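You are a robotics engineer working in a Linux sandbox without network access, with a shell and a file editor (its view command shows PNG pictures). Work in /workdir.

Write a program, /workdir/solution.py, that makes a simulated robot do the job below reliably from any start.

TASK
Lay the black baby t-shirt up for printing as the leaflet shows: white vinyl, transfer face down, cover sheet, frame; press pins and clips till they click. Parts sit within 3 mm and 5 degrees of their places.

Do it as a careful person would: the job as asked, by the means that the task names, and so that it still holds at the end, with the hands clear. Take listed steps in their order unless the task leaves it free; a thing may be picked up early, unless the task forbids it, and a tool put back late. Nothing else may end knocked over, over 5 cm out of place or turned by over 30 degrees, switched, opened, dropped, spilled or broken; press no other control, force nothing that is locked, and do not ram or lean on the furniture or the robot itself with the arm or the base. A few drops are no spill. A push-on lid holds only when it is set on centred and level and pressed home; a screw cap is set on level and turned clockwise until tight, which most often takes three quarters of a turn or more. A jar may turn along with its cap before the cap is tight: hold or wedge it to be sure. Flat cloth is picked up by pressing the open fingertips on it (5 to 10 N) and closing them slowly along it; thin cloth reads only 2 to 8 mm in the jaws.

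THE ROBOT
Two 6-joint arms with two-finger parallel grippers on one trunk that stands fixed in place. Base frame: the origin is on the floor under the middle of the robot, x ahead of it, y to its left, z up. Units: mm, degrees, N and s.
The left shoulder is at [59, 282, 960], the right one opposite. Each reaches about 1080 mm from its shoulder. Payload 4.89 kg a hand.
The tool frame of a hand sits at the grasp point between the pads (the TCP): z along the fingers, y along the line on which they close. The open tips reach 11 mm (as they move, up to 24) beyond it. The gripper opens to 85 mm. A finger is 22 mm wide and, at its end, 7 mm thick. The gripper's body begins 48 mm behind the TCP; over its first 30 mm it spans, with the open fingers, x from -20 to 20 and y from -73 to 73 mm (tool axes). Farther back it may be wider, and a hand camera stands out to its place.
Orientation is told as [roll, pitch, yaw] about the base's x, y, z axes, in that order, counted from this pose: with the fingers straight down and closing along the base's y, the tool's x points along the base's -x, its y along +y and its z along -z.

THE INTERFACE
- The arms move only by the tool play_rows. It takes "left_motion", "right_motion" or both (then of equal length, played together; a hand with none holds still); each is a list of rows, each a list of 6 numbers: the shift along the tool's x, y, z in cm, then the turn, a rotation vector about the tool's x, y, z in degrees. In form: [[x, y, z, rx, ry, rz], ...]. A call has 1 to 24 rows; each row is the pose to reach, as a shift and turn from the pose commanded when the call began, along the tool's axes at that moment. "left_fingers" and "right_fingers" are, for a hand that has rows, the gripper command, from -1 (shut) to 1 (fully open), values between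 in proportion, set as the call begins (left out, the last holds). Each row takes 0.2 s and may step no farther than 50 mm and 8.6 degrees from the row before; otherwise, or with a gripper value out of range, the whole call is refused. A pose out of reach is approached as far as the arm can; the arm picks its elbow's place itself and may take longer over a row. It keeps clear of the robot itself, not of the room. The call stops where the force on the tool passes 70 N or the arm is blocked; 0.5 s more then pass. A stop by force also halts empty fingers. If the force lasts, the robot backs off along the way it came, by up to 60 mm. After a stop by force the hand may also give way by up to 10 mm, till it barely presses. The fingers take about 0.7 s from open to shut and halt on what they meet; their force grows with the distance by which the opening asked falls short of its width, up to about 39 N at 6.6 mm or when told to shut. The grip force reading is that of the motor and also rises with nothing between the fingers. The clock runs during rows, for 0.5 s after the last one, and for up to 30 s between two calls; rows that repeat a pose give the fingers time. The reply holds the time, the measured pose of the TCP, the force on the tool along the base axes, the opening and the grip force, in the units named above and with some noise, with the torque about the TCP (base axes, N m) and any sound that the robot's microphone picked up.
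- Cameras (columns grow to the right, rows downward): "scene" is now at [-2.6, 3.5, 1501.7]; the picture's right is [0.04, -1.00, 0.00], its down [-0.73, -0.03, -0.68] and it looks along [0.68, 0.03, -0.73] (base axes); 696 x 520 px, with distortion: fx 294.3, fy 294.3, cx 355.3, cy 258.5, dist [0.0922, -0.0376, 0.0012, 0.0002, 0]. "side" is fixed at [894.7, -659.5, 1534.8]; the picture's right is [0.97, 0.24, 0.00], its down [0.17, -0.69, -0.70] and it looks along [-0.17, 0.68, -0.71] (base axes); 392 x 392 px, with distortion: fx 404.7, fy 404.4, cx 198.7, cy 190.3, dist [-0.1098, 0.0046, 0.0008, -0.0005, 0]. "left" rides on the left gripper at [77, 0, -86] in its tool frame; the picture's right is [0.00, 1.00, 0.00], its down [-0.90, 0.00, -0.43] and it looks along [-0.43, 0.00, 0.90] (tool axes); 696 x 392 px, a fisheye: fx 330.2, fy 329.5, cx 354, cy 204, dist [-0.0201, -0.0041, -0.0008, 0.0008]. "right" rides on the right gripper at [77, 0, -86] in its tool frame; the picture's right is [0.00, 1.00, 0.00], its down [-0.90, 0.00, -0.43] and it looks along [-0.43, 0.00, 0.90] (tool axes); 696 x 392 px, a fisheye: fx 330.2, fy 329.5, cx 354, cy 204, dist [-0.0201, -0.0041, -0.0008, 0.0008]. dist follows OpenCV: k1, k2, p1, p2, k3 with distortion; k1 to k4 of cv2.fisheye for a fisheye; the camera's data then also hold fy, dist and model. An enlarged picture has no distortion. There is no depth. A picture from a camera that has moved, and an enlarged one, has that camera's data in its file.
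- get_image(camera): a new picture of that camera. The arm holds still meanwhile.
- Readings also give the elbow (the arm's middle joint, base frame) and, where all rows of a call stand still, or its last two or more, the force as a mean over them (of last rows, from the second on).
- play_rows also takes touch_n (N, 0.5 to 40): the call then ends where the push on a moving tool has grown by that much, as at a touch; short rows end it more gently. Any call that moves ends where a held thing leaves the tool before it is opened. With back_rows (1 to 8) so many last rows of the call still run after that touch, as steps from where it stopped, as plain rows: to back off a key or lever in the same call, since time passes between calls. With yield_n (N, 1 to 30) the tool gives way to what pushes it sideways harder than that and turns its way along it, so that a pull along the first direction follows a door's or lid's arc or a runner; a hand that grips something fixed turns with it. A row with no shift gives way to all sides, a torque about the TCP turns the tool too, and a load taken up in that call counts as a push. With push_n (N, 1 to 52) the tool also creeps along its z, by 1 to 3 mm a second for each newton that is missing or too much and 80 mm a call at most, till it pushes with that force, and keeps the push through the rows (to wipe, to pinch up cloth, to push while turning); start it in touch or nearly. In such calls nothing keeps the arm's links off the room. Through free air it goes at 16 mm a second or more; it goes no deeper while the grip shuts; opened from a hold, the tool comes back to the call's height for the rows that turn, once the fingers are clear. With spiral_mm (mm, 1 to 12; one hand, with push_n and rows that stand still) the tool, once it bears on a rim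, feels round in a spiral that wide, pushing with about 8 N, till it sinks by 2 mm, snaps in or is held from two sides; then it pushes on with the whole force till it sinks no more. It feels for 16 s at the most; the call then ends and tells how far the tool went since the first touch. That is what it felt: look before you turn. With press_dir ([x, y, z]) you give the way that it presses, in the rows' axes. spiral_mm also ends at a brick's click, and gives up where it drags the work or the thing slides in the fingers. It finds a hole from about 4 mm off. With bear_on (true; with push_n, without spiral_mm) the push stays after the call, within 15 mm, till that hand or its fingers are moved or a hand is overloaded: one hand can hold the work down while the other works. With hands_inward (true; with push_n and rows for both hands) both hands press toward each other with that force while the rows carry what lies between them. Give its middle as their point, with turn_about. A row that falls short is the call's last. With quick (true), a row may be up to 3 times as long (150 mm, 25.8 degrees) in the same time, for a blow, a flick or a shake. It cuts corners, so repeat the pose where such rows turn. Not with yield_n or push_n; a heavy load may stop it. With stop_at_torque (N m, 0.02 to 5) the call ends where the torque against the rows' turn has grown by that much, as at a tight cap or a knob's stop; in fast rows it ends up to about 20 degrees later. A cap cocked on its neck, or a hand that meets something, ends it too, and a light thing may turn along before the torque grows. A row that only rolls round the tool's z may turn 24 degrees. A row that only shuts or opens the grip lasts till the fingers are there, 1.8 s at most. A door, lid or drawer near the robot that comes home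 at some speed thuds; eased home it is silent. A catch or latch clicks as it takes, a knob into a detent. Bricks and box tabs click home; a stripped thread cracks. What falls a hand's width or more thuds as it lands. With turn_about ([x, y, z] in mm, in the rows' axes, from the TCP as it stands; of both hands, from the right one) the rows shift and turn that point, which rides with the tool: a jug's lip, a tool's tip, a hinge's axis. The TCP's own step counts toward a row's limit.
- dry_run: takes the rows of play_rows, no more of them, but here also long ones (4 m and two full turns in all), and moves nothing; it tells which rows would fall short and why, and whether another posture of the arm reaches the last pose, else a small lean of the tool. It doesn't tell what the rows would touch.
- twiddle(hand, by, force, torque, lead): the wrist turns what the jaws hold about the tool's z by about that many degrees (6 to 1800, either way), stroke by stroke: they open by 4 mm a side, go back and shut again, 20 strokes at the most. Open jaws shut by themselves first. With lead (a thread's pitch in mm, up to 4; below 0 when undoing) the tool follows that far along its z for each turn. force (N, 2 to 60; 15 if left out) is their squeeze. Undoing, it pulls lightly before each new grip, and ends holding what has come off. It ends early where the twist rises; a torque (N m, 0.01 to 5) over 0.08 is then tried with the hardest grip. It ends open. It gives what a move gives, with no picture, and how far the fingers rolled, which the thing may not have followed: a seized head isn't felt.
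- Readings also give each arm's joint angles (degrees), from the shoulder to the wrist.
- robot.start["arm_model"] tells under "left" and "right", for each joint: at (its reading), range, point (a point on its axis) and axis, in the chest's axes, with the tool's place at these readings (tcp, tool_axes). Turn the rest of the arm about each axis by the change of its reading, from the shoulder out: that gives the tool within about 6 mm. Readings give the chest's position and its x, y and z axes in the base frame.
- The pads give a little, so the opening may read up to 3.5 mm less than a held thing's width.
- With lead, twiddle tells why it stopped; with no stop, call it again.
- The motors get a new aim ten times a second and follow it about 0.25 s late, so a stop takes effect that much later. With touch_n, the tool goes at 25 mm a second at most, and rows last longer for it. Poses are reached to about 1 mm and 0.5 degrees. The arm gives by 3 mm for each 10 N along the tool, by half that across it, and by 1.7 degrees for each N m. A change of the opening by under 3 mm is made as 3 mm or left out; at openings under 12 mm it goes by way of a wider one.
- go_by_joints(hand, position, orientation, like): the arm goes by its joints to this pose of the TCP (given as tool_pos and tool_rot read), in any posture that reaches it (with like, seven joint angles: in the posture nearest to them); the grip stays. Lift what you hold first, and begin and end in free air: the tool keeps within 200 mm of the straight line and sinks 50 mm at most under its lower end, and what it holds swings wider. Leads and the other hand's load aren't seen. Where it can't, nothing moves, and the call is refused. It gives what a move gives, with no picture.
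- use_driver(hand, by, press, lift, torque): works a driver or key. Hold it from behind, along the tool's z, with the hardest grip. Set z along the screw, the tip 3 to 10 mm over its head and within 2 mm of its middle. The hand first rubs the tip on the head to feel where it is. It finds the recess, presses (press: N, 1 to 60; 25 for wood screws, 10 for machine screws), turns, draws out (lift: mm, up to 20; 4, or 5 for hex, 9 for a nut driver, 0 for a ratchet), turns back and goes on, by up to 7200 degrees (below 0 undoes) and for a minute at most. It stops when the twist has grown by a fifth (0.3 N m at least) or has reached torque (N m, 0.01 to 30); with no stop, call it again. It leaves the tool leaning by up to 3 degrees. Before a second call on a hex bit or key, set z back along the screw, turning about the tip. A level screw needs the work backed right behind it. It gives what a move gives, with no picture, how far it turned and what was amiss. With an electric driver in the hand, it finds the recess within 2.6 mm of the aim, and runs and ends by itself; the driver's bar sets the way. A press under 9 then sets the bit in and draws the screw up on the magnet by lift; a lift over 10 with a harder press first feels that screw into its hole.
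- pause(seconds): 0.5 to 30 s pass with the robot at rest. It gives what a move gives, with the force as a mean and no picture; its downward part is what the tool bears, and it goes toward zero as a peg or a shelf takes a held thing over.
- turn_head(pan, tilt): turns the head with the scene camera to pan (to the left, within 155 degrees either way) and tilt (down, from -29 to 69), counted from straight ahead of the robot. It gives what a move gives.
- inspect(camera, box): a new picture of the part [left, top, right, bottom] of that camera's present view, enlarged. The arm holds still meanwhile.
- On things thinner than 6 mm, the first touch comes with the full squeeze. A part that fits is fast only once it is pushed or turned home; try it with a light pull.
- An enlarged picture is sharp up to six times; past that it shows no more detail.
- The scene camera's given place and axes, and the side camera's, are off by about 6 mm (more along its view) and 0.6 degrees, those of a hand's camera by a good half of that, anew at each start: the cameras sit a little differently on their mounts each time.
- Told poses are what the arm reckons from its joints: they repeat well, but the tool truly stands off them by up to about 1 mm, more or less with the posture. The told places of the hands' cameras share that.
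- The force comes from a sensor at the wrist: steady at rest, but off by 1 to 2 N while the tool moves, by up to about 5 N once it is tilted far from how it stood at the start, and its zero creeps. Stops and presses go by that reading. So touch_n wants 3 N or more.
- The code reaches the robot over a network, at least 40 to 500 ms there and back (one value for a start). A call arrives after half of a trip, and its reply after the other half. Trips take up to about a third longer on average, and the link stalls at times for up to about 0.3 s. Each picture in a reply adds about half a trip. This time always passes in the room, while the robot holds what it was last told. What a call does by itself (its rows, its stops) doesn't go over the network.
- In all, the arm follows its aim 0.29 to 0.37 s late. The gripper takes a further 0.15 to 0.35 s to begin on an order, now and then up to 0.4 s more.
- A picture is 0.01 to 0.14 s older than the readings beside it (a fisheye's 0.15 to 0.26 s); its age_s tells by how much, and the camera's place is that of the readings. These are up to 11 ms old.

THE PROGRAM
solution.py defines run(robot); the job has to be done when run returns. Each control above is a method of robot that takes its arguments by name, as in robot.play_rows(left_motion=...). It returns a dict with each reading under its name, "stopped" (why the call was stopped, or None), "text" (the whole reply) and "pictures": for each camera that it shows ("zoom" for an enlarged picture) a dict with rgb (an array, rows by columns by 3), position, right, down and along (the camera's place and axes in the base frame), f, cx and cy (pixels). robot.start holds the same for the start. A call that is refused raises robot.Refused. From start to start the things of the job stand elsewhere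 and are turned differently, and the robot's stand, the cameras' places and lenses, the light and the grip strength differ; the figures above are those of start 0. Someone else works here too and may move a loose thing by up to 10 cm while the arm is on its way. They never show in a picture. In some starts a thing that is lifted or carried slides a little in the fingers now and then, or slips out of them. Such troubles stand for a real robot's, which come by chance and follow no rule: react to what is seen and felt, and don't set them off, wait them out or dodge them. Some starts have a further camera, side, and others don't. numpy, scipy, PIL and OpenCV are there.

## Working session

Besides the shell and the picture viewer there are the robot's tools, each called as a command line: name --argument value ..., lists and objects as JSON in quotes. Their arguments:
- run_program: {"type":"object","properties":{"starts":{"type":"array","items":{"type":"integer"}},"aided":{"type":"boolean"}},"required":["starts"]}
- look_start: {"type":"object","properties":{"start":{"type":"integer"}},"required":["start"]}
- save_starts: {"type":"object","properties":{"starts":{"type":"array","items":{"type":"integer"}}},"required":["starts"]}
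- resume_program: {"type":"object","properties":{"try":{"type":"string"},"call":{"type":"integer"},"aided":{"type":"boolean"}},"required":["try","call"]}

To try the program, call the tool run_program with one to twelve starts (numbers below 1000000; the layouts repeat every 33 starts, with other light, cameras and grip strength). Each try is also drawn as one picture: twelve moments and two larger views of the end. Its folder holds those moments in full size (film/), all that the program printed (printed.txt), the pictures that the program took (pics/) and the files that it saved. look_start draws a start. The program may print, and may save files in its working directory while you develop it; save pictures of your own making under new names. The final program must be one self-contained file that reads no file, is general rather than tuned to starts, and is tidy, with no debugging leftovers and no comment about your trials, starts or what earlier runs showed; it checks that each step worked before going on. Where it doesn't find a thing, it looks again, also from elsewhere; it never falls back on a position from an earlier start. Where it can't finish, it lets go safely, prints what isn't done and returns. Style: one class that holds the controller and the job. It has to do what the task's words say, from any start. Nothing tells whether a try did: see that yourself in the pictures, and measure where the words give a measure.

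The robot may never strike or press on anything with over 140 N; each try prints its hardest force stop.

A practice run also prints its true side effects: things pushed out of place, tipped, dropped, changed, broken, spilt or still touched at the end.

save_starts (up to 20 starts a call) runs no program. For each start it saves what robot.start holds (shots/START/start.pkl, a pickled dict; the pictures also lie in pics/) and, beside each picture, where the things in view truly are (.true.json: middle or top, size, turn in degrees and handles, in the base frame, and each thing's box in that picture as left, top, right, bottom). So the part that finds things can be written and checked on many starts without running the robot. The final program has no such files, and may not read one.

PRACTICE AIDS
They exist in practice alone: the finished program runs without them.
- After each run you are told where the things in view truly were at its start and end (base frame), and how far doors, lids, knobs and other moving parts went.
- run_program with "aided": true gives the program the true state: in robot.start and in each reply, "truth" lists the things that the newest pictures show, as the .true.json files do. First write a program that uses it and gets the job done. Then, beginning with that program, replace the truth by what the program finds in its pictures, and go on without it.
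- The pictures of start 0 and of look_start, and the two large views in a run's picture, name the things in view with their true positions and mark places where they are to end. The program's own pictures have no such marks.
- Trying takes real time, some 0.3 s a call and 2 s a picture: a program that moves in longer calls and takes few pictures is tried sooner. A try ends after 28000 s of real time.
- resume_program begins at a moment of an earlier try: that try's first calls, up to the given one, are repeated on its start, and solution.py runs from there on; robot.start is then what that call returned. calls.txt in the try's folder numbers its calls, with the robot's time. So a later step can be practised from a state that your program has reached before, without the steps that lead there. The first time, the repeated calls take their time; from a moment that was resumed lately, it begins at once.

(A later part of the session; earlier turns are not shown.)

```bash
cd /workdir; cat src/60_plan.py
```

```text
    # ------------------------------------------------------------------ planning

    @classmethod
    def resting(cls, posture):
        """A thing's pose on the table, in a level frame there; a pin rests on its collar and its tip."""
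        if posture == "pin":
            return cls.pose((0, 0, 5.8), (0, 95.1, 0)) @ cls.pose((0, 0, -cls.PIN_LENGTH / 2))
        if posture == "clip on its side":
            return cls.pose((-cls.CLIP_HEIGHT / 2, 0, cls.CLIP_RADIUS), (0, 90, 0))
        return cls.pose((0, 0, cls.CLIP_HEIGHT), (180, 0, 0)) if posture == "clip upside down" else np.eye(4)

    @classmethod
    def posture(cls, name, pose):
        """The kind of a thing and, for a clip that isn't upright, how it lies."""
        if cls.kind(name) != "clip" or pose[2, 2] > 0.7:
            return cls.kind(name)
        return "clip on its side" if pose[2, 2] > -0.7 else "clip upside down"

    @classmethod
    def upright_grip(cls, floor, top, yaw, lean, aside=0.0, width=0.0):
        """The tool pose round something upright at the origin, with the fingers' lowest edge at a height."""
        height = floor + 11 * abs(np.sin(np.radians(lean)))
        along = aside - np.tan(np.radians(lean)) * max(top - height, 0) / 2
        return cls.level(0, 0, 0, yaw) @ cls.tool_pose((along, 0, height), 0, lean, opening=width)

    @classmethod
    def lying_grip(cls, station, slope, flip, length=PIN_LENGTH):
        """The tool pose across a lying pin or clip, this far from its foot; slope > 0 leans toward its top."""
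        sine, cosine = np.sin(np.radians(slope)), np.cos(np.radians(slope))
        along = station - length / 2 - 11 * cosine * np.clip(slope / 25, -1, 1)
        return cls.tool_pose((along, 0, 0.8 + 11 * abs(sine)), flip, -slope if flip else slope)

    @classmethod
    def tab_grips(cls, kind, any_way):
        """Grips on a flat part's tabs: by their faces or, if any way will do, by their edges."""
        floor = cls.FLAT[kind]["thick"] + 2.5
        for (x, y, turn, width, gauge, top), flip, lean in itertools.product(
                cls.FLAT[kind]["tabs"], (0, 180), range(-48, 49, 8)):
            tab = cls.level(x, y, 0, turn)
            grip = tab @ cls.upright_grip(floor, top, flip, lean)
            yield abs(lean) / 4 + 2 * (x * grip[0, 0] > 0), grip, 18.0, gauge
            for aside in (0, -4, 4, -8, 8, -9.5, 9.5) if any_way and gauge > 2 else ():
                yield (8 + abs(lean) / 4 + abs(aside), tab @ cls.upright_grip(floor, top, flip + 90, lean, aside, width),
                       width + 10.0, width)

    @classmethod
    def clip_grips(cls, any_way):
        for yaw, lean, aside, floor in itertools.product(range(0, 360, 10), range(-30, 41, 10), (0, -3, 3, -6, 6),
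                                                         (4, 10) if any_way else (4,)):
            if floor + 11 * abs(np.sin(np.radians(lean))) < 14:
                yield (abs(lean) / 2 + 1.5 * abs(aside) + floor - 4,
                       cls.upright_grip(floor, cls.CLIP_HEIGHT, yaw, lean, aside), 26.0, 16.0)

    @classmethod
    def tipping_grips(cls, posture):
        """Slanting grips by which a clip is turned from its side to upright, or from upside down to its side."""
        own = np.linalg.inv(cls.resting("clip on its side"))
        for slope, flip in itertools.product(range(30, 66, 5), (0, 180)):
            grip = cls.lying_grip(22 * np.cos(np.radians(slope)) + 2, slope, flip, cls.CLIP_HEIGHT)
            yield abs(slope - 50) / 3, grip if posture == "clip on its side" else own @ grip, 26.0, 16.0

    @classmethod
    def side_grips(cls):
        """Grips across a lying clip or from end to end, by which it is only moved."""
        for station, slope, flip in itertools.product((5, 9, 13), range(-50, 51, 10), (0, 180)):
            yield abs(slope) / 5 + abs(station - 9) / 4, cls.lying_grip(station, slope, flip, cls.CLIP_HEIGHT), 26.0, 16.0
        for lean, flip in itertools.product(range(-30, 41, 10), (90, 270)):
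            yield 2 + abs(lean) / 4, cls.upright_grip(0.8, 2 * cls.CLIP_RADIUS, flip, lean, 0, cls.CLIP_HEIGHT), 28.0, 18.0

    @classmethod
    def pin_grips(cls, any_way):
        """Slanting grips by which a pin can be stood up or, if any way will do, also others across it or end to end."""
        if not any_way:
            for station, slope, flip in itertools.product((31, 34, 37, 40), range(30, 61, 5), (0, 180)):
                if station - 22 * np.cos(np.radians(slope)) + 6 * np.sin(np.radians(slope)) > 18:
                    yield abs(station - 34) / 3, cls.lying_grip(station, slope, flip), 20.0, 8.0
            return
        for station, slope, flip in itertools.product(range(-6, 51, 4), range(-50, 51, 10), (0, 180)):
            ends = station - 11 * np.cos(np.radians(slope)) * (np.clip(slope / 25, -1, 1) + np.array([1, -1]))
            if 4 < station + 10 * (slope == 0) and station - 10 * (slope == 0) < 43:
                cost = abs(station - 22) / 4 + abs(slope) / 5
                yield cost, cls.lying_grip(station, slope, flip), 22.0, 13.0
                if (ends[0] > 18 and slope > -15) or (ends[1] < 9.5 and slope < 15):
                    yield cost + 3, cls.lying_grip(station, slope, flip), 13.0, 8.0
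        for station, roll, flip in itertools.product((-6, -2), (-15, 15), (0, 180)):
            tips = (station - cls.PIN_LENGTH / 2, 3.3 * np.tan(np.radians(-roll if flip else roll)), 4.4)
            yield 18, cls.tool_pose(tips, flip, 0, roll), 13.0, 8.0
        for skew, aside, lean, flip in itertools.product(range(-20, 21, 4), range(-9, 10), (0, -5, 5), (90, 270)):
            worst = abs(aside) + cls.PIN_LENGTH / 2 * abs(np.sin(np.radians(skew)))
            if worst < 10:
                yield (10 + abs(skew) / 3 + worst ** 2 / 8 + abs(lean),
                       cls.upright_grip(0.8, 0, flip + skew, lean, aside, cls.PIN_LENGTH), 58.0, cls.PIN_LENGTH)

    @classmethod
    @functools.cache
    def grips(cls, posture, any_way):
        """Grips on a resting thing, without a hand, the best first: those by which it can be laid or, if asked, any."""
        if posture in cls.FLAT:
            found = cls.tab_grips(posture, any_way)
        elif posture in cls.ROUND:
            found = (cls.pin_grips if posture == "pin" else cls.clip_grips)(any_way)
        else:
            found = cls.side_grips() if any_way and posture == "clip on its side" else cls.tipping_grips(posture)
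        back = np.linalg.inv(cls.resting(posture))
        return sorted((cls.Hold(cost, None, back @ grip, opening, width) for cost, grip, opening, width in found),
                      key=lambda hold: hold.cost)

    def lifts(self, name, out=(0, 0, 0)):
        """The shifts of the hand as it comes down to a resting thing and as it lifts it."""
        heights = (0, 20, self.HOVER, self.HOVER + 30 * (name in self.FLAT))
        shifts = {(0, 0, height) for height in heights[:3]} | {(*out[:2], height) for height in heights}
        return sorted(shifts, key=lambda shift: shift[2])

    def ease(self, hand, tools, opening, clutter, shifts):
        """A cost for how tight a hand finds these poses, each shifted in all these ways; infinite if too tight."""
        costs = np.full(len(tools), np.inf)
        spare = self.reach(hand, tools)
        index = np.flatnonzero(spare > 6)
        gap = np.full(len(index), 100.0)
        for shift in shifts:
            if len(index):
                gap = np.minimum(gap, self.room(hand, tools[index] + self.pose(shift) - np.eye(4), opening, clutter))
                index, gap = index[gap > self.margin], gap[gap > self.margin]
        costs[index] = 20 / gap + np.maximum(50 - spare[index], 0) / 8
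        return costs

    def holds(self, name, grips, pose, clutter, shifts):
        """Holds that either hand can take with these grips on a thing at a pose, the best first."""
        found = []
        for hand in self.HANDS:
            count = len(found)
            for first in range(0, len(grips), 120):
                for opening in {grip.opening for grip in grips[first:first + 120]}:
                    group = [grip._replace(hand=hand) for grip in grips[first:first + 120] if grip.opening == opening]
                    costs = self.ease(hand, pose @ np.array([hold.grip for hold in group]), opening, clutter, shifts)
                    found += [hold._replace(cost=hold.cost + cost + self.distrust(name, hold))
                              for hold, cost in zip(group, costs) if cost < np.inf]
                if sum(hold.cost < group[-1].cost + 5 for hold in found[count:]) > 25:
                    break
        return sorted(found, key=lambda hold: hold.cost)

    def distrust(self, name, hold):
        """A cost for the holds like this one that have gone wrong on a thing."""
        return 8.0 * sum(other == name and failed.hand == hold.hand and np.abs(failed.grip - hold.grip)[:3, :3].max() < 0.3
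                         for other, failed in self.failed)

    def varied(self, holds, count):
        """The best few of the holds for each hand, none much like another."""
        chosen = {hand: [] for hand in self.HANDS}
        for hold in holds:
            others = chosen[hold.hand]
            if len(others) < count and all(np.abs(hold.grip - other.grip)[:3, :3].max() > 0.2 for other in others):
                others.append(hold)
        return sum(chosen.values(), [])

    def best_holds(self, holds, poses, clutter, shifts):
        """For each of a thing's poses, the least cost of one of the holds there, and which it is."""
        costs = np.array([hold.cost + self.ease(hold.hand, poses @ hold.grip, hold.opening, clutter, shifts)
                          for hold in holds])
        return costs.min(0), costs.argmin(0)

    def reach_costs(self, holds, poses):
        """The same by the arms' reach alone."""
        spare = np.array([self.reach(hold.hand, poses @ hold.grip) for hold in holds])
        costs = np.where(spare > 6, np.maximum(60 - spare, 0) / 6, np.inf) + [[hold.cost] for hold in holds]
        return costs.min(0)

    def places(self, name):
        """The poses in which a part may end."""
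        kind, platen = self.kind(name), self.things["platen"]
        if kind in self.FLAT:
            turns = (0, 180) if kind == "frame" else (0,)
            return np.array([platen @ self.level(0, 0, self.FLAT[kind]["seat"], turn) for turn in turns])
        spots, height = (self.PIN_HOLES, -self.PIN_STUB) if kind == "pin" else (self.POSTS, self.CLIP_SEAT)
        taken = [self.things[other][:2, 3] for other in self.laid if self.kind(other) == kind]
        return np.array([platen @ self.level(x, y, height, turn) for x, y in spots for turn in range(0, 360, 15)
                         if all(np.linalg.norm(self.apply(platen, (x, y, 0))[:2] - other) > 20 for other in taken)])

    def lay_with(self, name, hold, clutter):
        """The hold with the cost of laying the part by it added, and the place that is easiest."""
        goals = self.places(name)
        tools = goals @ hold.grip
        costs = self.ease(hold.hand, tools, hold.opening, clutter, self.lifts(name))
        costs += np.degrees(np.arccos(np.clip(-tools[:, 2, 2], -1, 1))) / 20
        return hold._replace(cost=hold.cost + costs.min()), goals[costs.argmin()]

    def way_out(self, name, pose, clutter):
        """The level shift that draws a resting thing clear of what overhangs it at the platen, or None."""
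        balls = self.carried(pose[None], self.filling(name, 5.0))[0]
        platen = self.things["platen"]
        overhang = np.vstack([self.shape("platen", platen)[:1]] + [self.shape(part, self.things[part]) for part in self.laid])
        overhang[:, 14] = 200
        balls = balls[balls[:, 2] < platen[2, 3] - 6]
        if not len(balls) or self.gaps(balls, overhang).min() > 3:
            return np.zeros(3)
        others = np.vstack([self.furniture, clutter[self.gaps(np.c_[clutter[:, 9:12], 0 * clutter[:, 0]], overhang) > 0]])
        least = min(self.gaps(balls + (0, 0, 2.5, 0), others).min() - 0.5, 1.5)
        ways = [np.array([np.cos(angle), np.sin(angle), 0, 0]) for angle in np.radians(np.arange(0, 360, 15))]
        for distance in range(2, 70, 2):
            ways = [way for way in ways if self.gaps(balls + distance * way + (0, 0, 2.5, 0), others).min() > least]
            gaps = [self.gaps(balls + distance * way, overhang).min() for way in ways]
            if ways and max(gaps) > 4:
                return distance * ways[np.argmax(gaps)][:3]
        return None

    def takes(self, name, pose, clutter, any_way):
        """The holds by which a resting thing can be lifted, and its way out."""
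        out = self.way_out(name, pose, clutter)
        if out is None:
            return [], None
        return self.holds(name, self.grips(self.posture(name, pose), any_way), pose, clutter, self.lifts(name, out)), out

    def plan_lay(self, name, pose, clutter):
        """Moves straight to the part's place, the best first."""
        posture = self.posture(name, pose)
        if posture == "clip upside down":
            return []
        holds, out = self.takes(name, pose, clutter, False)
        options = [self.lay_with(name, hold, clutter) for hold in (self.varied(holds, 6) if posture == "clip" else holds[:40])]
        return [self.Move("lay", hold, goal, out) for hold, goal in sorted(options, key=lambda option: option[0].cost)
                if hold.cost < np.inf]

    def free_space(self, name, clutter, keep_clear=None):
        """A function that tells how far a resting thing, at each of many poses, is from all else on the table."""
        step, half = 3.0, np.array(self.TABLE_HALF)
        grid = np.dstack(np.meshgrid(*[np.arange(-h, h + step, step) for h in half], [0.4], indexing="ij"))
        points = self.apply(self.table, grid)
        free = self.gaps(np.dstack([points, np.zeros(points.shape[:2])]), np.vstack([self.furniture, clutter]))
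        free = np.minimum(free, (half - np.abs(grid[..., :2])).min(2))
        if keep_clear is not None:
            free = np.minimum(free, cKDTree(keep_clear[:, :2]).query(points[..., :2])[0] - 15)
        balls = self.filling(name, 12.0)
        balls = balls[np.unique(self.apply(self.resting(self.kind(name)), balls[:, :3])[:, :2].round(), axis=0,
                                return_index=True)[1]]

        def clearance(poses):
            at = self.carried(np.linalg.inv(self.table) @ poses, balls)
            cells = np.clip(np.round((at[..., :2] + half) / step).astype(int), 0, np.subtract(free.shape, 1))
            return (free[cells[..., 0], cells[..., 1]] - at[..., 3]).min(1)
        return clearance

    def plan_shift(self, name, pose, clutter, keep_clear=None):
        """Moves to a free spot on the table from which the part can be laid, the best first."""
        holds, out = self.takes(name, pose, clutter, True)
        return [self.Move("shift", hold, spot, out)
                for hold, spot in self.spots(name, pose, self.varied(holds, 8), clutter, keep_clear)]

    def spots(self, name, pose, holds, clutter, keep_clear=None):
        """Pairs of one of the holds and a free spot where it can set the part down, the best first."""
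        kind = self.posture(name, pose).replace("upside down", "on its side")
        onward = self.varied([grip._replace(hand=hand) for grip in self.grips(kind, False) for hand in self.HANDS],
                             4 if kind == "clip" else 30) if holds else []
        if keep_clear is None:
            onward = [self.lay_with(name, hold, clutter)[0] for hold in onward]
            onward = [hold for hold in onward if hold.cost < np.inf]
        if not onward:
            return []
        clearance = self.free_space(name, clutter, keep_clear)
        step, least = (12, 7) if kind in self.FLAT else (25, 16)
        places = np.array(list(itertools.product(*[np.arange(50 - h, h - 49, step) for h in self.TABLE_HALF])))
        spots, costs = [], []
        for yaw in range(0, 360, 15):
            poses = np.tile(self.level(0, 0, 0, yaw), (len(places), 1, 1))
            poses[:, :2, 3] = places
            poses = self.table @ poses @ self.resting(kind)
            free = clearance(poses)
            spots.append(poses[free > least])
            costs.append(20 * least / np.minimum(free[free > least], 3.5 * least))
        spots = np.concatenate(spots)
        if not len(spots):
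            return []
        costs = np.concatenate(costs) + np.linalg.norm(spots[:, :3, 3] - pose[:3, 3], axis=1) / 60
        guess = costs + self.reach_costs(holds, spots) + self.reach_costs(onward, spots)
        order = np.argsort(guess)[:min(np.isfinite(guess).sum(), 1500)]
        options = []
        for first in range(0, len(order), 60):
            index = order[first:first + 60]
            there, which = self.best_holds(holds, spots[index], clutter, self.lifts(name))
            index, which, there = index[there < np.inf], which[there < np.inf], there[there < np.inf]
            if len(index):
                totals = costs[index] + there + self.best_holds(onward, spots[index], clutter, self.lifts(name))[0]
                options += [option for option in zip(totals, which, index) if option[0] < np.inf]
            if len(options) > 10:
                break
        return [(holds[which], spots[index]) for _, which, index in sorted(options)]

    @classmethod
    @functools.cache
    def presses(cls):
        """Ways to set the fingertips on the shirt's cloth, for dragging it."""
        x0, x1, y0, y1, _, top = cls.CLOTH
        found = []
        for x, y, yaw, lean, opening in itertools.product(
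                np.linspace(x0 + 14, x1 - 14, 5), np.linspace(y0 + 14, y1 - 14, 5), range(0, 360, 15),
                range(-48, 49, 12), (0.0, 44.0)):
            grip = cls.level(x, y, 0, yaw) @ cls.upright_grip(top, 0, 0, lean, width=opening)
            tips = cls.apply(cls.level(x, y, 0, yaw), [(0, -opening / 2, 0), (0, opening / 2, 0)])[:, :2]
            if np.all((tips > (x0 + 12, y0 + 12)) & (tips < (x1 - 12, y1 - 12))):
                off_centre = np.hypot(x - (x0 + x1) / 2, y - (y0 + y1) / 2)
                found.append(cls.Hold(abs(lean) / 8 + off_centre / 8 + 5 * (opening == 0), None, grip, opening, 0.0))
        return sorted(found, key=lambda hold: hold.cost)

    def plan_drag(self, name, pose, clutter):
        """Straight drags of the shirt under the fingertips to where it can be gripped, the best first."""
        if name != "shirt":
            return []
        clearance = self.free_space(name, clutter)
        start = clearance(pose[None])[0]
        lengths, shifts = np.arange(10.0, 300, 10), []
        for heading in np.radians(np.arange(0, 360, 5)):
            way = np.outer(lengths, (np.cos(heading), np.sin(heading), 0))
            free = clearance(np.array([self.shifted(pose, shift) for shift in way]))
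            fine = np.cumprod(free >= np.minimum(start - 2.5 + lengths / 30, 8)).astype(bool)
            shifts += [(length / 25 + 40 / np.clip(free[:i + 1], 2, 20).mean(), shift)
                       for i, (length, shift) in enumerate(zip(lengths[fine], way[fine]))]
        if not shifts:
            return []
        goals = np.array([self.shifted(pose, shift) for _, shift in shifts])
        grips = self.varied([grip._replace(hand=hand) for grip in self.grips(name, True) for hand in self.HANDS], 40)
        costs = np.array([cost for cost, _ in shifts])
        guess = costs + self.reach_costs(grips, goals)
        order = np.argsort(guess)[:min(np.isfinite(guess).sum(), 200)]
        if not len(order):
            return []
        totals = costs[order] + self.best_holds(grips, goals[order], clutter, self.lifts(name))[0]
        presses = self.holds(name, self.presses(), pose, np.vstack([clutter, self.shape(name, pose)[-1:]]), self.lifts(name)[:3])
        moves = []
        for index in order[np.argsort(totals)[:min(np.isfinite(totals).sum(), 10)]]:
            shift = shifts[index][1] * min(1.0, self.DRAG_STEP / np.linalg.norm(shifts[index][1]))
            way = [shift / 2, shift, shift + (0, 0, self.HOVER)]
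            moves += [self.Move("drag", press, self.shifted(pose, shift), np.zeros(3)) for press in self.varied(presses, 12)
                      if self.ease(press.hand, (pose @ press.grip)[None], press.opening, clutter, way)[0] < np.inf]
            if len(moves) > 5:
                return sorted(moves, key=lambda move: move.hold.cost)
        return moves

    def swept(self, name, pose, move):
        """Balls that fill the room that a move takes up near the table."""
        poses = [self.shifted(pose, share * move.out) for share in np.linspace(0, 1, 12)] + [move.goal]
        tools = np.array([pose, poses[-2], move.goal]) @ move.hold.grip
        balls = np.vstack([self.carried(np.array(poses), self.filling(name)).reshape(-1, 4),
                           self.carried(tools, self.gripper(move.hold.opening)).reshape(-1, 4)])
        return balls[balls[:, 2] - balls[:, 3] < self.table[2, 3] + 30]

    def carry_height(self, name, goal):
        """How far over its goal a carried thing arrives."""
        if name in self.FLAT:
            return self.table[2, 3] + self.lifts(name)[-1][2] - goal[2, 3]
        if self.kind(name) == "clip":
            return max(self.table[2, 3] + self.HOVER - goal[2, 3], self.POST_TOP - self.CLIP_SEAT + 22)
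        return self.HOVER + 10 * (goal[2, 2] > 0.5)

    def passable(self, name, moves):
        """The first of the moves for which there are free ways to the thing and on with it, or None."""
        pose = self.things[name]
        for move in moves[:3] + moves[3::4][:5]:
            hand, grip, opening = move.hold[1:4]
            if self.route(hand, self.tool(hand), self.raised(pose @ grip, self.HOVER), opening) is None:
                continue
            lifted = self.shifted(pose @ grip, self.lifts(name, move.out)[-1])
            over = self.raised(move.goal @ grip, self.carry_height(name, move.goal))
            load = self.load(name, np.linalg.inv(grip))
            if move.how == "drag" or self.route(hand, lifted, over, move.hold.width, load, (name,)) is not None:
                return move
        return None

    def next_move(self, name):
        """What to move next, and how, to get a part laid: the part itself or a pin or clip in its way."""
        pose = self.things[name]
        if self.posture(name, pose) == "clip upside down":
            turned = [pose @ self.level(0, 0, 0, yaw) for yaw in range(0, 360, 30)]
            pose = self.things[name] = max(turned, key=lambda pose: len(self.takes(name, pose, self.clutter(name), True)[0]))
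        small = [other for other in self.things
                 if self.kind(other) in self.ROUND and other != name and other not in self.laid]
        for margin, planners in itertools.product(self.MARGINS, ((self.plan_lay, self.plan_shift), (self.plan_drag,))):
            self.margin = margin
            for planner in planners:
                move = self.passable(name, planner(name, pose, self.clutter(name)))
                if move:
                    return name, move
            for planner in planners if small else ():
                for move in planner(name, pose, self.clutter(name, *small))[:1]:
                    swept = self.swept(name, pose, move)
                    gaps = {other: self.gaps(swept, self.shape(other, self.things[other])).min() for other in small}
                    for other in sorted((other for other in small if gaps[other] < 18), key=gaps.get):
                        aside = self.passable(other, self.plan_shift(other, self.things[other], self.clutter(other), swept))
                        if aside:
                            return other, aside
        return name, None

    def hemmed_in(self):
        """The loose clips that no hand could take once the flat parts lie on the platen."""
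        stack = [self.shape(name, self.places(name)[0]) for name in self.FLAT]
        stack = np.vstack(stack + [self.shape("platen", self.things["platen"])])
        clips = [name for name, pose in self.things.items() if self.posture(name, pose) == "clip"]
        return [name for name in clips
                if not any(hold.cost < 30 for hold in self.holds(name, self.grips("clip", False), self.things[name],
                                                                 stack, self.lifts(name)))]
```

```bash
cd /workdir; sed -n 1,260p src/70_skills.py
```

```text
    # ------------------------------------------------------------------ measuring a part

    def corners(self, name, pose, margin):
        """Points round a thing, for a picture to take in."""
        signs = np.array(list(itertools.product((-1, 1), repeat=3)))
        return np.vstack([(signs * (row[12:15] + [margin, margin, 0])) @ row[:9].reshape(3, 3).T + row[9:12]
                          for row in self.shape(name, pose)])

    def loose(self, kind=None):
        """The parts that are still to be laid: all, or those of one kind."""
        return [name for name in self.PARTS if name not in self.laid and kind in (None, self.kind(name))]

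    def restock(self):
        """Looks the table over, from other places if need be, till every loose part is found."""
        views, self.measured = [], None
        for _ in range(3):
            views = self.survey(views) + views
            missing = self.take_stock(views)
            self.say("stock", missing, {n: self.middle(n, p)[:2].round().tolist() for n, p in self.things.items() if n not in self.laid})
            if not missing or (self.laid and self.kind(self.loose()[0]) not in map(self.kind, missing)):
                return

    def locate(self, name):
        """Measures a loose part from close by and, if it doesn't lie plainly on the table, from several sides."""
        if name == self.measured:
            return
        views, flat, near = [], name in self.FLAT, self.middle(name, self.things[name])
        plain = near[2] < self.table[2, 3] + (2 if flat else 10) and not (flat and name in dict(self.failed))
        for _ in range(4):
            span = (115 if flat else 40) + 35 * (not plain or len(views) > 0)
            views.append(self.look(self.patch(self.level(*near), (-span, span, -span, span)),
                                   distance=260.0 if flat else 220.0, unlike=views))
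            pose = None
            if plain:
                pose = self.spot_flat(name, views[-1:], near) if flat else self.spot_plain(name, views[-1], near, span)
            if pose is None and len(views) > 1:
                pose = self.seek_flat(name, views, near) if flat else self.seek_small(name, views, near, 130)
            if pose is not None:
                break
        else:
            raise self.Astray(f"the {name} is not where it was")
        if self.posture(name, pose) == "clip on its side":
            views = [self.look(self.corners(name, pose, 25), distance=220.0, along=pose[:3, 2])]
            pose = self.fit(views, name, pose, [2, 2, 0.3, 0.02, 0.02, 4], (3.5, 2, 1.2, 1), self.screens(name))[0]
            sunk = -self.gaps(self.carried(pose[None], self.filling(name)), self.clutter(name)).min()
            pose = self.raised(self.footed(views, pose), np.clip(sunk + 0.6, 0, 3))
        self.things[name], self.measured = pose, name
        self.spy(name)

    def borne_out(self, view, name, pose, screens):
        """The share of a flat part's edges that a picture bears out, along its less certain axis."""
        own, pixels, normals, strength = self.trace(view, name, pose, 1.5, screens)
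        at, depth = self.project(view, self.apply(pose, own))
        agree = (np.abs(np.sum((at - pixels) * normals, axis=1)) * depth / view["f"] < 0.7) & (strength > 0.3)
        moved = [np.abs(np.sum((self.project(view, self.apply(pose, own + axis))[0] - at) * normals, axis=1))
                 for axis in np.eye(3)[:2]]
        return min(agree[group].sum() / max(group.sum(), 10) for group in (moved[0] > moved[1], moved[0] <= moved[1]))

    def remeasure(self, name, hand):
        """Measures a resting part with the hand that is over it, unless other things hide it."""
        kind, pose, screens = self.kind(name), self.things[name], self.screens(name)
        view = self.picture(hand, self.corners(name, pose, 8))
        if kind in self.ROUND:
            eye = self.camera(view)[:3, 3]
            edges = self.apply(pose, self.outline(name, self.apply(np.linalg.inv(pose), eye))[:, :3])
            if np.mean(self.sample(view, edges[None])[1] & ~self.screened(eye, edges, screens)) < 0.55:
                self.say("remeasure", name, "hidden")
                return
        if kind == "pin":
            pose, share = self.fit_pin(view, pose, screens)
        elif kind == "clip":
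            turn = 4 if self.posture(name, pose) == "clip on its side" else 0.02
            pose, share = self.fit([view], name, pose, [3, 3, 0.3, 0.02, 0.02, turn], (3.5, 2, 1.2, 1), screens)
        else:
            screens = screens if self.tilt_of(pose) < 1 else self.furniture
            pose = self.fit([view], name, pose, [3, 3, 0.7, 0.05, 0.05, 1.5], (3.5, 2, 1.2, 1), screens)[0]
            share = self.borne_out(view, name, pose, screens)
        self.say("remeasure", name, round(share, 2), self.twist(np.linalg.inv(self.things[name]) @ pose))
        if share < 0.22:
            raise self.Setback(f"the {name} is not where it was")
        self.things[name] = pose

    def check_hold(self, view=None):
        """Checks that the held part still sits in the fingers and, if it is flat, measures how."""
        name, hand = self.held["name"], self.held["hand"]
        tool = self.tool(hand)
        if abs(self.opening(hand) - self.held["width"]) > 1.5:
            raise self.Setback(f"the {name} has shifted in the fingers")
        if name not in self.FLAT:
            return
        view = view or self.picture(hand, self.corners(name, tool @ self.held["pose"], 8))
        pose, share = None, 0.3
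        for slide, swing in ((0, 0), (5, 0), (10, 0), (2, 8), (2, -8), (8, 8), (8, -8)):
            guess = self.raised(tool @ self.pose(turn=(0, swing, 0)) @ self.held["pose"], -slide)
            fitted = self.fit([view], name, guess, [2, 0.3 + self.held["width"] / 12, 2, 2.5, 4, 1], (7, 4, 2, 1.2, 1), axes=tool)
            if fitted[1] > share + 0.03 * (pose is not None):
                pose, share = fitted
            if share > 0.85:
                break
        if pose is None:
            raise self.Setback(f"the {name} is not in the fingers as it should be")
        self.say("hold", round(share, 2), self.twist(np.linalg.inv(tool @ self.held["pose"]) @ pose))
        self.held["pose"] = np.linalg.inv(tool) @ pose
        self.spy()

    def sight_platen(self, hand, view, screens):
        """The platen's pose as one picture shows it."""
        pose, share = self.fit([view], "platen", self.platen[hand], [1, 1, 0.5, 0.02, 0.02, 0.3], (2.5, 1.5, 1), screens)
        self.say("platen", round(share, 2), self.twist(np.linalg.inv(self.platen[hand]) @ pose))
        return pose if share > 0.4 else self.platen[hand]

    # ------------------------------------------------------------------ taking and carrying

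    def come_over(self, name, hold):
        """Brings a hand down to just over its hold on a resting thing; returns that hold's pose."""
        self.travel(hold.hand, self.raised(self.things[name] @ hold.grip, self.HOVER), hold.opening)
        self.remeasure(name, hold.hand)
        tool = self.things[name] @ hold.grip
        over = self.shifted(tool, 26 * self.things[name][:3, 2]) if name in self.FLAT else self.raised(tool, 26)
        if self.line(hold.hand, over) or self.settle(hold.hand, over):
            raise self.Setback(f"the hand was stopped over the {name}")
        return tool

    def pick(self, name, move):
        """Grips a resting part and lifts it."""
        hold, hand, kind = move.hold, move.hold.hand, self.kind(name)
        tool = self.come_over(name, hold)
        pose = self.things[name]
        slack = (self.tip_reach(hold.opening) - self.tip_reach(hold.width)) * tool[2, 2]
        touched = self.feel(hand, self.raised(tool, -3.5 - slack if kind == "pin" else 0.0))
        self.say("down", touched is not None, self.tool(hand)[:3, 3] - tool[:3, 3], self.force(hand))
        if touched and self.tool(hand)[2, 3] > tool[2, 3] + {"pin": 2.5, "clip": 4.0}.get(kind, 6.0):
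            raise self.Setback(f"the fingers met something over the {name}")
        if kind == "pin":
            pose = self.raised(pose, self.tool(hand)[2, 3] - tool[2, 3] + 0.8 + slack)
            if slack > 1:
                self.rows(hand, [self.raised(self.tool(hand), slack + 0.5)] * 2)
        self.set_fingers(hand, self.squeeze(hold))
        self.say("width", self.state[hand + "_width"], self.state[hand + "_grip_force"], self.force(hand))
        held = np.linalg.inv(self.tool(hand)) @ pose
        held[1, 3] = np.linalg.inv(hold.grip)[1, 3]
        if not self.gripping(hold):
            self.set_fingers(hand, hold.opening)
            raise self.Setback(f"the fingers missed the {name}")
        self.held = dict(name=name, hand=hand, pose=held, hold=hold, width=self.opening(hand),
                         origin=self.shifted(self.things.pop(name), move.out))
        start = self.tool(hand)
        if np.any(move.out):
            self.line(hand, self.raised(start, 3), step=2.0)
            self.line(hand, self.shifted(start, move.out + (0, 0, 3)), step=3.0)
        start = self.shifted(start, move.out)
        self.line(hand, self.raised(start, 14), step=4.0)
        self.line(hand, self.raised(start, self.LOW_LIFT if kind == "clip" else self.lifts(name)[-1][2]))
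        self.say("lifted", self.opening(hand), self.force(hand), self.state[hand + "_wrist_torque"])
        self.check_hold()

    @staticmethod
    def squeeze(hold):
        """The opening to ask for: shut, but less hard on a pin's round ends."""
        return hold.width - 5 if hold.width > 40 else 0.0

    def gripping(self, hold):
        """Whether the fingers' opening fits a hold."""
        least = hold.width - 3.5 if self.squeeze(hold) else max(0.35 * hold.width, hold.width - 7)
        return least < self.opening(hold.hand) < hold.width + 3

    def carry_pose(self, pose):
        """The tool pose that puts the held part at a pose."""
        return pose @ np.linalg.inv(self.held["pose"])

    def skim(self, goal):
        """Carries a clip toward a tool pose low over the table, lest it fall far, and rises where it has to."""
        hand, start = self.held["hand"], self.tool(self.held["hand"])
        opening, load = self.opening(hand), self.load(self.held["name"], self.held["pose"])
        bulk = (opening, self.clutter(), load)
        path = self.blend(start, self.raised(goal, start[2, 3] - goal[2, 3]))
        gaps = self.room(hand, [start, *path], *bulk)
        for count in range(np.cumprod(gaps[1:] > np.minimum(gaps[:-1], 12)).sum(), 0, -3):
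            climb = self.blend(path[count - 1], self.raised(path[count - 1], goal[2, 3] - start[2, 3]))
            if self.room(hand, climb, *bulk).min() > 9 and self.route(hand, climb[-1], goal, opening, load) is not None:
                if self.follow(hand, np.concatenate([path[:count], climb[:1]])) or self.follow(hand, climb):
                    raise self.Setback(f"the {hand} hand was stopped on its way")
                return
        self.rise(hand, self.HOVER - self.LOW_LIFT)

    def bring(self, goal):
        """Carries the held thing to over its goal."""
        name, hand = self.held["name"], self.held["hand"]
        over = self.raised(self.carry_pose(goal), self.carry_height(name, goal))
        if self.kind(name) == "clip":
            self.skim(over)
        self.travel(hand, over)

    def let_go(self):
        """Opens the fingers and lifts the hand off."""
        held, self.held = self.held, None
        hand = held["hand"]
        self.things[held["name"]] = self.tool(hand) @ held["pose"]
        self.set_fingers(hand, held["hold"].opening)
        self.rise(hand, self.HOVER)

    def set_down(self, goal, check=True):
        """Puts the held thing on the table."""
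        name, hand = self.held["name"], self.held["hand"]
        self.bring(goal)
        if check:
            self.check_hold()
        tool = self.carry_pose(goal)
        self.line(hand, self.raised(tool, 24))
        self.feel(hand, self.raised(tool, -4))
        self.say("set down", self.tool(hand)[:3, 3] - tool[:3, 3])
        self.let_go()
        self.things[name] = goal

    def drag(self, name, move):
        """Presses the fingertips on a thing and draws it along the table."""
        hand, shift = move.hold.hand, move.goal[:3, 3] - self.things[name][:3, 3]
        tool = self.come_over(name, move.hold)
        zero = self.force(hand)[2]
        if not self.feel(hand, self.raised(tool, -5)) or self.tool(hand)[2, 3] > tool[2, 3] + 3:
            raise self.Setback(f"the fingertips did not land on the {name}")
        for _ in range(6):
            missing = 10 - (self.force(hand)[2] - zero)
            if missing < 2:
                break
            self.rows(hand, [self.raised(self.tool(hand), -0.3 * missing)] * 2)
        self.say("drag", self.tool(hand)[2, 3] - tool[2, 3], self.force(hand))
        self.line(hand, self.shifted(self.tool(hand), shift), step=4.0)
        self.say("dragged", self.force(hand))
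        self.things[name] = self.shifted(self.things[name], shift)
        self.rise(hand, self.HOVER)

    # ------------------------------------------------------------------ laying and pressing home

    def aim_flat(self, place, height):
        """Measures the held flat part and the platen in one picture; returns the tool pose for a height over a place."""
        name, hand = self.held["name"], self.held["hand"]
        pose = self.tool(hand) @ self.held["pose"]
        view = self.picture(hand, np.vstack([self.corners(name, pose, 5), self.corners("platen", self.platen[hand], 0)]))
        self.check_hold(view)
        platen = self.sight_platen(hand, view, np.vstack([self.clutter("platen"), self.shape(name, pose)]))
        return self.carry_pose(self.raised(platen @ place, height))

    def lay_flat(self, goal):
        """Lowers the held flat part to its place on the platen."""
        name, hand = self.held["name"], self.held["hand"]
        place = np.linalg.inv(self.things["platen"]) @ goal
        entry = self.PIN_TOP + 4 - place[2, 3]
        self.bring(self.platen[hand] @ place)
        if name == "pad":
            # Squeezed, the pad's near edge stands out farther than its corner marks allow.
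            entry, place = 9.0, place @ self.level(0, -2.2, 0)
        self.line(hand, self.aim_flat(place, entry + 8), step=6.0)
        tool = self.aim_flat(place, 0.0)
        self.line(hand, self.raised(tool, entry), step=6.0)
        self.settle(hand, self.raised(tool, entry), 0.4)
        self.feel(hand, self.raised(tool, -6), 4.0, 1.2)
        for _ in range(4):
            self.say("laid", self.twist(np.linalg.inv(self.platen[hand] @ place) @ self.tool(hand) @ self.held["pose"]), self.force(hand))
```

```bash
cd /workdir; sed -n 261,500p src/70_skills.py; cat src/90_run.py; cat d3.py; cat devlib.py
```

```text
            if self.tool(hand)[2, 3] < tool[2, 3] + 4.5:
                break
            if not self.wiggle(hand, self.raised(tool, -6), 8.0):
                self.feel(hand, self.raised(tool, -6), 4.0, 1.2)
        else:
            self.rise(hand, 58 - self.tool(hand)[2, 3] + tool[2, 3] - place[2, 3])
            raise self.Setback(f"the {name} does not go down")
        self.let_go()
        goal = self.platen[hand] @ np.linalg.inv(self.things["platen"]) @ goal
        views = [self.picture(hand, self.corners(name, goal, 8))]
        views.append(self.look(self.corners(name, goal, 8), (hand,), 220.0, views))
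        if not self.rests(views, name, goal):
            raise self.Setback(f"the {name} does not lie in its place")
        self.things[name] = goal
        self.spy(name)

    def rests(self, views, name, place):
        """Whether pictures show a flat part lying in its place."""
        pose, share = self.fit(views, name, place, [2, 2, 3, 2, 2, 1], (4, 2, 1.2, 1))
        error = np.linalg.inv(place) @ pose
        highest = self.patch(error, self.FLAT[name]["plates"][0], 2)[:, 2].max()
        allowed = (3.0 if name == "pad" else 5.5) + 0.5 * sum(other == name for other, _ in self.failed)
        self.say("rests", round(share, 2), self.twist(error), round(highest, 1))
        return share > 0.45 and np.linalg.norm(error[:2, 3]) < 2.5 and abs(self.yaw_of(error)) < 2.5 and highest < allowed

    def press(self, hand, seat, rim):
        """Presses down ever harder toward a height of the hand, but not on what bears above the rim's; True at a click."""
        zero, self.heard = self.force(hand)[2], ""
        log = []  # dev
        if self.feel(hand, self.raised(self.tool(hand), seat - 4 - self.tool(hand)[2, 3]), 4.0, 1.0):
            for _ in range(24):
                push, height = self.force(hand)[2] - zero, self.tool(hand)[2, 3]
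                log.append(f"{push:.0f}@{height - seat:.1f}")  # dev
                if self.clicked() or push > (16 if height > rim else 50) or height < seat - 3.5:
                    break
                self.rows(hand, [self.raised(self.tool(hand), -depth) for depth in (1.0, 2.0, 2.0)])
        self.say("   push", *log)
        return self.clicked()

    def clicked(self):
        return re.search(r"heard:.*(snap|click)", self.heard) is not None

    def insert(self, tool, entry):
        """Feels for the place of the held pin or clip, which is home at this tool pose, and presses; True at a click."""
        name, hand = self.held["name"], self.held["hand"]
        rim = tool[2, 3] + entry - 2.5
        if not self.line(hand, self.raised(tool, entry + 22)) and not self.feel(hand, self.raised(tool, entry + 3), step=3.0):
            for aside in self.SEARCH:
                over = self.shifted(tool, (*aside, entry + 3))
                self.line(hand, over)
                self.settle(hand, over, 0.4)
                clicked = self.press(hand, tool[2, 3], rim)
                if clicked or self.tool(hand)[2, 3] < rim:
                    return clicked
                self.line(hand, over)
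        self.rise(hand, self.HOVER - entry)
        raise self.Setback(f"the {name} does not find its place")

    def push_home(self, goal):
        """Sets the held pin into its hole or clip onto its post, where it may also drop, and presses till it clicks."""
        name, hand = self.held["name"], self.held["hand"]
        entry = self.PIN_STUB if self.kind(name) == "pin" else self.POST_TOP - self.CLIP_SEAT
        place = self.platen[hand] @ np.linalg.inv(self.things["platen"]) @ goal
        try:
            self.bring(place)
            self.check_hold()
            clicked = self.insert(self.carry_pose(place), entry)
            self.say("pushed", clicked, self.twist(np.linalg.inv(place) @ self.tool(hand) @ self.held["pose"]), self.opening(hand))
            self.ease_off(hand)
            self.let_go()
        except self.Setback:
            if self.held or np.linalg.norm((self.middle(name, self.things[name]) - goal[:3, 3])[:2]) > 25:
                raise
            clicked = False
            self.rise(hand, self.HOVER)
        self.things[name] = goal
        if not clicked and not self.press_on_top(name, entry):
            raise self.Setback(f"the {name} did not click")

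    def press_on_top(self, name, entry):
        """Presses with the shut fingertips on a pin or clip that should stand in its place; returns whether it is home."""
        top = self.ROUND[self.kind(name)][-1][0]
        tips = [self.Hold(0.0, None, self.level(0, 0, 0, yaw) @ self.tool_pose((0, 3.7, top), 0), 0.0, 0.0)
                for yaw in range(0, 360, 20)]
        for hold in self.holds(name, tips, self.things[name], self.clutter(name), self.lifts(name))[:1]:
            hand = hold.hand
            tool = self.platen[hand] @ np.linalg.inv(self.things["platen"]) @ self.things[name] @ hold.grip
            self.travel(hand, self.raised(tool, self.HOVER), 0.0)
            self.line(hand, self.raised(tool, 18))
            self.settle(hand, self.raised(tool, 18))
            zero = self.force(hand)[2]
            home = self.press(hand, tool[2, 3], tool[2, 3] + entry - 2.5)
            self.say("on top", home, self.force(hand)[2] - zero, self.tool(hand)[2, 3] - tool[2, 3])
            home |= self.force(hand)[2] - zero > 45 and abs(self.tool(hand)[2, 3] - tool[2, 3]) < 2.5
            self.rise(hand, self.HOVER)
            return home
        return False

    def ease_off(self, hand, left=3.0):
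        """Takes back a downward push."""
        for _ in range(6):
            push = self.force(hand)[2] - left
            if push < 1:
                return
            self.rows(hand, [self.raised(self.tool(hand), 0.3 * push)] * 2)

    # ------------------------------------------------------------------ the job

    def choose(self, kind):
        """Of the loose parts of a kind, the one that is easiest to lay."""
        names = [name for name in self.loose(kind) if name in self.things]
        if not names:
            raise self.Astray(f"the {self.loose(kind)[0]} was not found")
        return min(names, key=lambda name: min([move.hold.cost for move in self.plan_lay(
            name, self.things[name], self.clutter(name))], default=np.inf)) if len(names) > 1 else names[0]

    def carry_out(self, name, move):
        """Makes a planned move, and notes its hold if it goes wrong."""
        self.measured = None
        self.say("MOVE", name, move.how, move.hold.hand, "lean", np.degrees(np.arcsin((self.things[name] @ move.hold.grip)[2, 0])).round(), "w", move.hold.width, "out", move.out, "from", self.show(self.things[name]), "goal", self.show(move.goal))
        try:
            if move.how == "drag":
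                self.drag(name, move)
                return
            self.pick(name, move)
            if move.how == "shift":
                self.set_down(move.goal)
                return
            (self.lay_flat if name in self.FLAT else self.push_home)(move.goal)
            self.laid.append(name)
        except self.Setback:
            self.failed.append((name, move.hold))
            self.upset = name
            raise

    def advance(self, kind):
        """Makes one move toward laying a part of a kind, or keeps a clip from being hemmed in by it."""
        for name in self.hemmed_in() if kind in ("pad", "shirt") else ():
            self.locate(name)
            move = self.passable(name, self.plan_shift(name, self.things[name], self.clutter(name)))
            if move:
                self.carry_out(name, move)
                return
        name = self.choose(kind)
        self.locate(name)
        thing, move = self.next_move(name)
        if thing != name:
            self.locate(thing)
            thing, move = self.next_move(name)
        if move is None:
            raise self.Astray(f"no way was found to take the {name}")
        self.carry_out(thing, move)

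    def clear_hands(self):
        """Puts back whatever is held, or else down where it is, and lifts both hands clear of the table."""
        with contextlib.suppress(self.Setback):
            if self.held:
                self.set_down(self.held["origin"], check=False)
        with contextlib.suppress(self.Setback):
            if self.held:
                self.feel(self.held["hand"], self.raised(self.tool(self.held["hand"]), -150), step=4.0)
                self.let_go()
        for hand in self.HANDS if self.table is not None else ():
            low = self.table[2, 3] + 95 - self.tool(hand)[2, 3]
            if low > 0:
                self.rise(hand, low)

    def review(self):
        """Looks whether every clip sits on its post, and counts those that don't as loose again."""
        doubtful, views = [name for name in self.PARTS if self.kind(name) == "clip"], []
        while doubtful and len(views) < 3:
            views.append(self.look(np.vstack([self.corners(name, self.things[name], 8) for name in doubtful]), unlike=views))
            for name in list(doubtful):
                place = self.things[name]
                pose, share = self.fit(views[-1:], name, place, [2, 2, 0.3, 0.02, 0.02, 0.02], (3.5, 2, 1.2, 1), self.screens(name))
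                self.say("review", name, round(share, 2), pose[:3, 3] - place[:3, 3])
                if share > 0.4 and np.linalg.norm(pose[:2, 3] - place[:2, 3]) < 3:
                    doubtful.remove(name)
        self.laid = [name for name in self.laid if name not in doubtful]
        if doubtful:
            raise self.Astray(f"the {doubtful[0]} is not on its post")

    def lay_up(self):
        """Lays all parts in their order; after a setback it looks again and tries anew."""
        setbacks = collections.Counter()
        for _ in range(120):
            self.checkpoint(None)
            upset, self.upset = self.upset, None
            try:
                if self.lost_track:
                    self.restock()
                    self.lost_track = False
                elif upset:
                    self.locate(upset)
                elif self.loose():
                    self.advance(self.kind(self.loose()[0]))
                else:
                    self.review()
                    return
            except self.Setback as setback:
                self.say("SETBACK", setback)
                self.clear_hands()
                self.lost_track |= isinstance(setback, self.Astray)
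                setbacks[len(self.laid)] += 2 if self.lost_track else 1
                if setbacks[len(self.laid)] > 10:
                    raise
        raise self.Setback("it took too many moves")

    def work(self):
        """Does the job or tells what is left of it, and takes the hands away."""
        try:
            self.find_workplace()
            self.lay_up()
            print("The shirt is laid up; pins and clips have clicked home.")
        except self.Setback as setback:
            print(f"Not done: {', '.join(self.loose()) or 'the last look'}, since {setback}.")
        finally:
            self.clear_hands()
            for hand in self.HANDS:
                with contextlib.suppress(self.Setback):
                    self.park(hand)


def run(robot):
    LayUp(robot).work()
def run(robot):
    J=Dev(robot)
    try:
        if CK: J.restore(CK)
        else: J.find_workplace()
        J.lay_up()
        for h in J.HANDS: J.park(h)
    except SystemExit: pass
    except Exception as e:
        J.say(traceback.format_exc()); print('ERR',repr(e))
    finally:
        J.dump(); print('laid',len(J.laid),'cpu',round(time.process_time()),'wall',round(time.time()-J.t0))

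import pickle, time, traceback
np.set_printoptions(suppress=True, precision=2, linewidth=250)
CK=None; STOP=None
class Dev(LayUp):
    def __init__(self, robot):
        if 'left' not in robot.start.get('pictures',{}) or 'right' not in robot.start['pictures']:
            robot.start['pictures']={h:dict(f=330.2,cx=354,cy=204) for h in self.HANDS}
        super().__init__(robot); self.cks={}; self.log=[]; self.truth=[]; self.ncall=0; self.t0=time.time()
        plain=robot.inspect
        def inspect(**k):
            r=plain(**k); self.truth=r.get('truth') or []; return r
        robot.inspect=inspect
    def say(self,*a): print(f"[{self.ncall} t={self.state['time']:.0f}]",*a,flush=True,file=open('log.txt','a'))
    def note(self, r):
        self.ncall+=1
        known=('time','left_','right_','chest','head pan','left joints','right joints','hardest press')
        extra=[l for l in r['text'].split('\n') if not l.startswith(known) and 'changed by as much as was asked' not in l]
        super().note(r)
        if extra: self.say('   >>',' | '.join(extra)[:300], self.state['left_width'], self.state['right_width'])
        return r
    def enlarged(self, camera, box):
        keep={}
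        def grab(rgb): keep['rgb']=rgb; return LayUp.tones(rgb)
        self.tones=grab
        v=super().enlarged(camera, box); self.ncall+=1
        v['n']=self.ncall; v['jpg']=cv2.imencode('.png',keep['rgb'])[1]
        self.log.append({**{k:x for k,x in v.items() if k not in('tones','fingers')},'tag':[f.name for f in traceback.extract_stack()][-6:-1],'things':dict(self.things),'laid':list(self.laid),'held':{k:(tuple(x) if k=='hold' else x) for k,x in self.held.items()} if self.held else None,
            'tool':None if camera=='scene' else self.tool(camera),'opening':None if camera=='scene' else self.opening(camera),'lens_error':dict(self.lens_error),'truth':self.truth})
        return v
    def dump(self):
        pickle.dump(dict(views=self.log,lens_error=self.lens_error,platen=self.platen,table=self.table,wood=self.wood,things=self.things,laid=self.laid,cks=self.cks),open('log.pkl','wb'))
    def centre(self,name,pose):
        k=self.kind(name)
        if k in self.ROUND: return self.middle(name,pose)
        o={'pad':24.5,'shirt':28.5,'frame':0}.get(k,-10)
        return self.apply(pose,(0,o,max(t[5] for t in self.FLAT[k]['tabs'])/2))
    def spy(self,name=None):
        pose=self.things[name] if name else self.tool(self.held['hand'])@self.held['pose']
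        name=name or self.held['name']; c=self.centre(name,pose)
        ts=[t for t in self.truth if self.NM.get(t['name'])==self.kind(name)]
        if ts:
            t=min(ts,key=lambda t:np.linalg.norm(t['centre']-c))
            self.say('      true-model',name,(t['centre']-c).round(1),'tilt',t['tilt'],round(self.tilt_of(pose)),'yaw',t['yaw'],round(self.yaw_of(pose)))
    def show(self,T): return np.r_[T[:3,3],self.yaw_of(T),self.tilt_of(T)].round()
    NM={'silicone pad':'pad','black baby t-shirt':'shirt','white vinyl sheet':'vinyl','sunrise transfer card':'transfer','brown cover sheet':'cover','hold-down frame':'frame','pin block':'block','register pin':'pin','push clip':'clip'}
    KEYS=('lenses','lens_error','wood','platen','things','laid')
    def checkpoint(self,tag):
        import copy
        tag=f'c{len(self.cks)}'
        if STOP and STOP(self): raise SystemExit
        self.cks[tag]=(self.state['time'],copy.deepcopy({k:getattr(self,k) for k in self.KEYS})); self.say('==',tag,len(self.laid))
    def restore(self,blob):
        import base64
        for k,v in pickle.loads(base64.b64decode(blob)).items(): setattr(self,k,v)
        self.set_platen(self.things['platen']); self.lost_track=len(self.things)<2
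```

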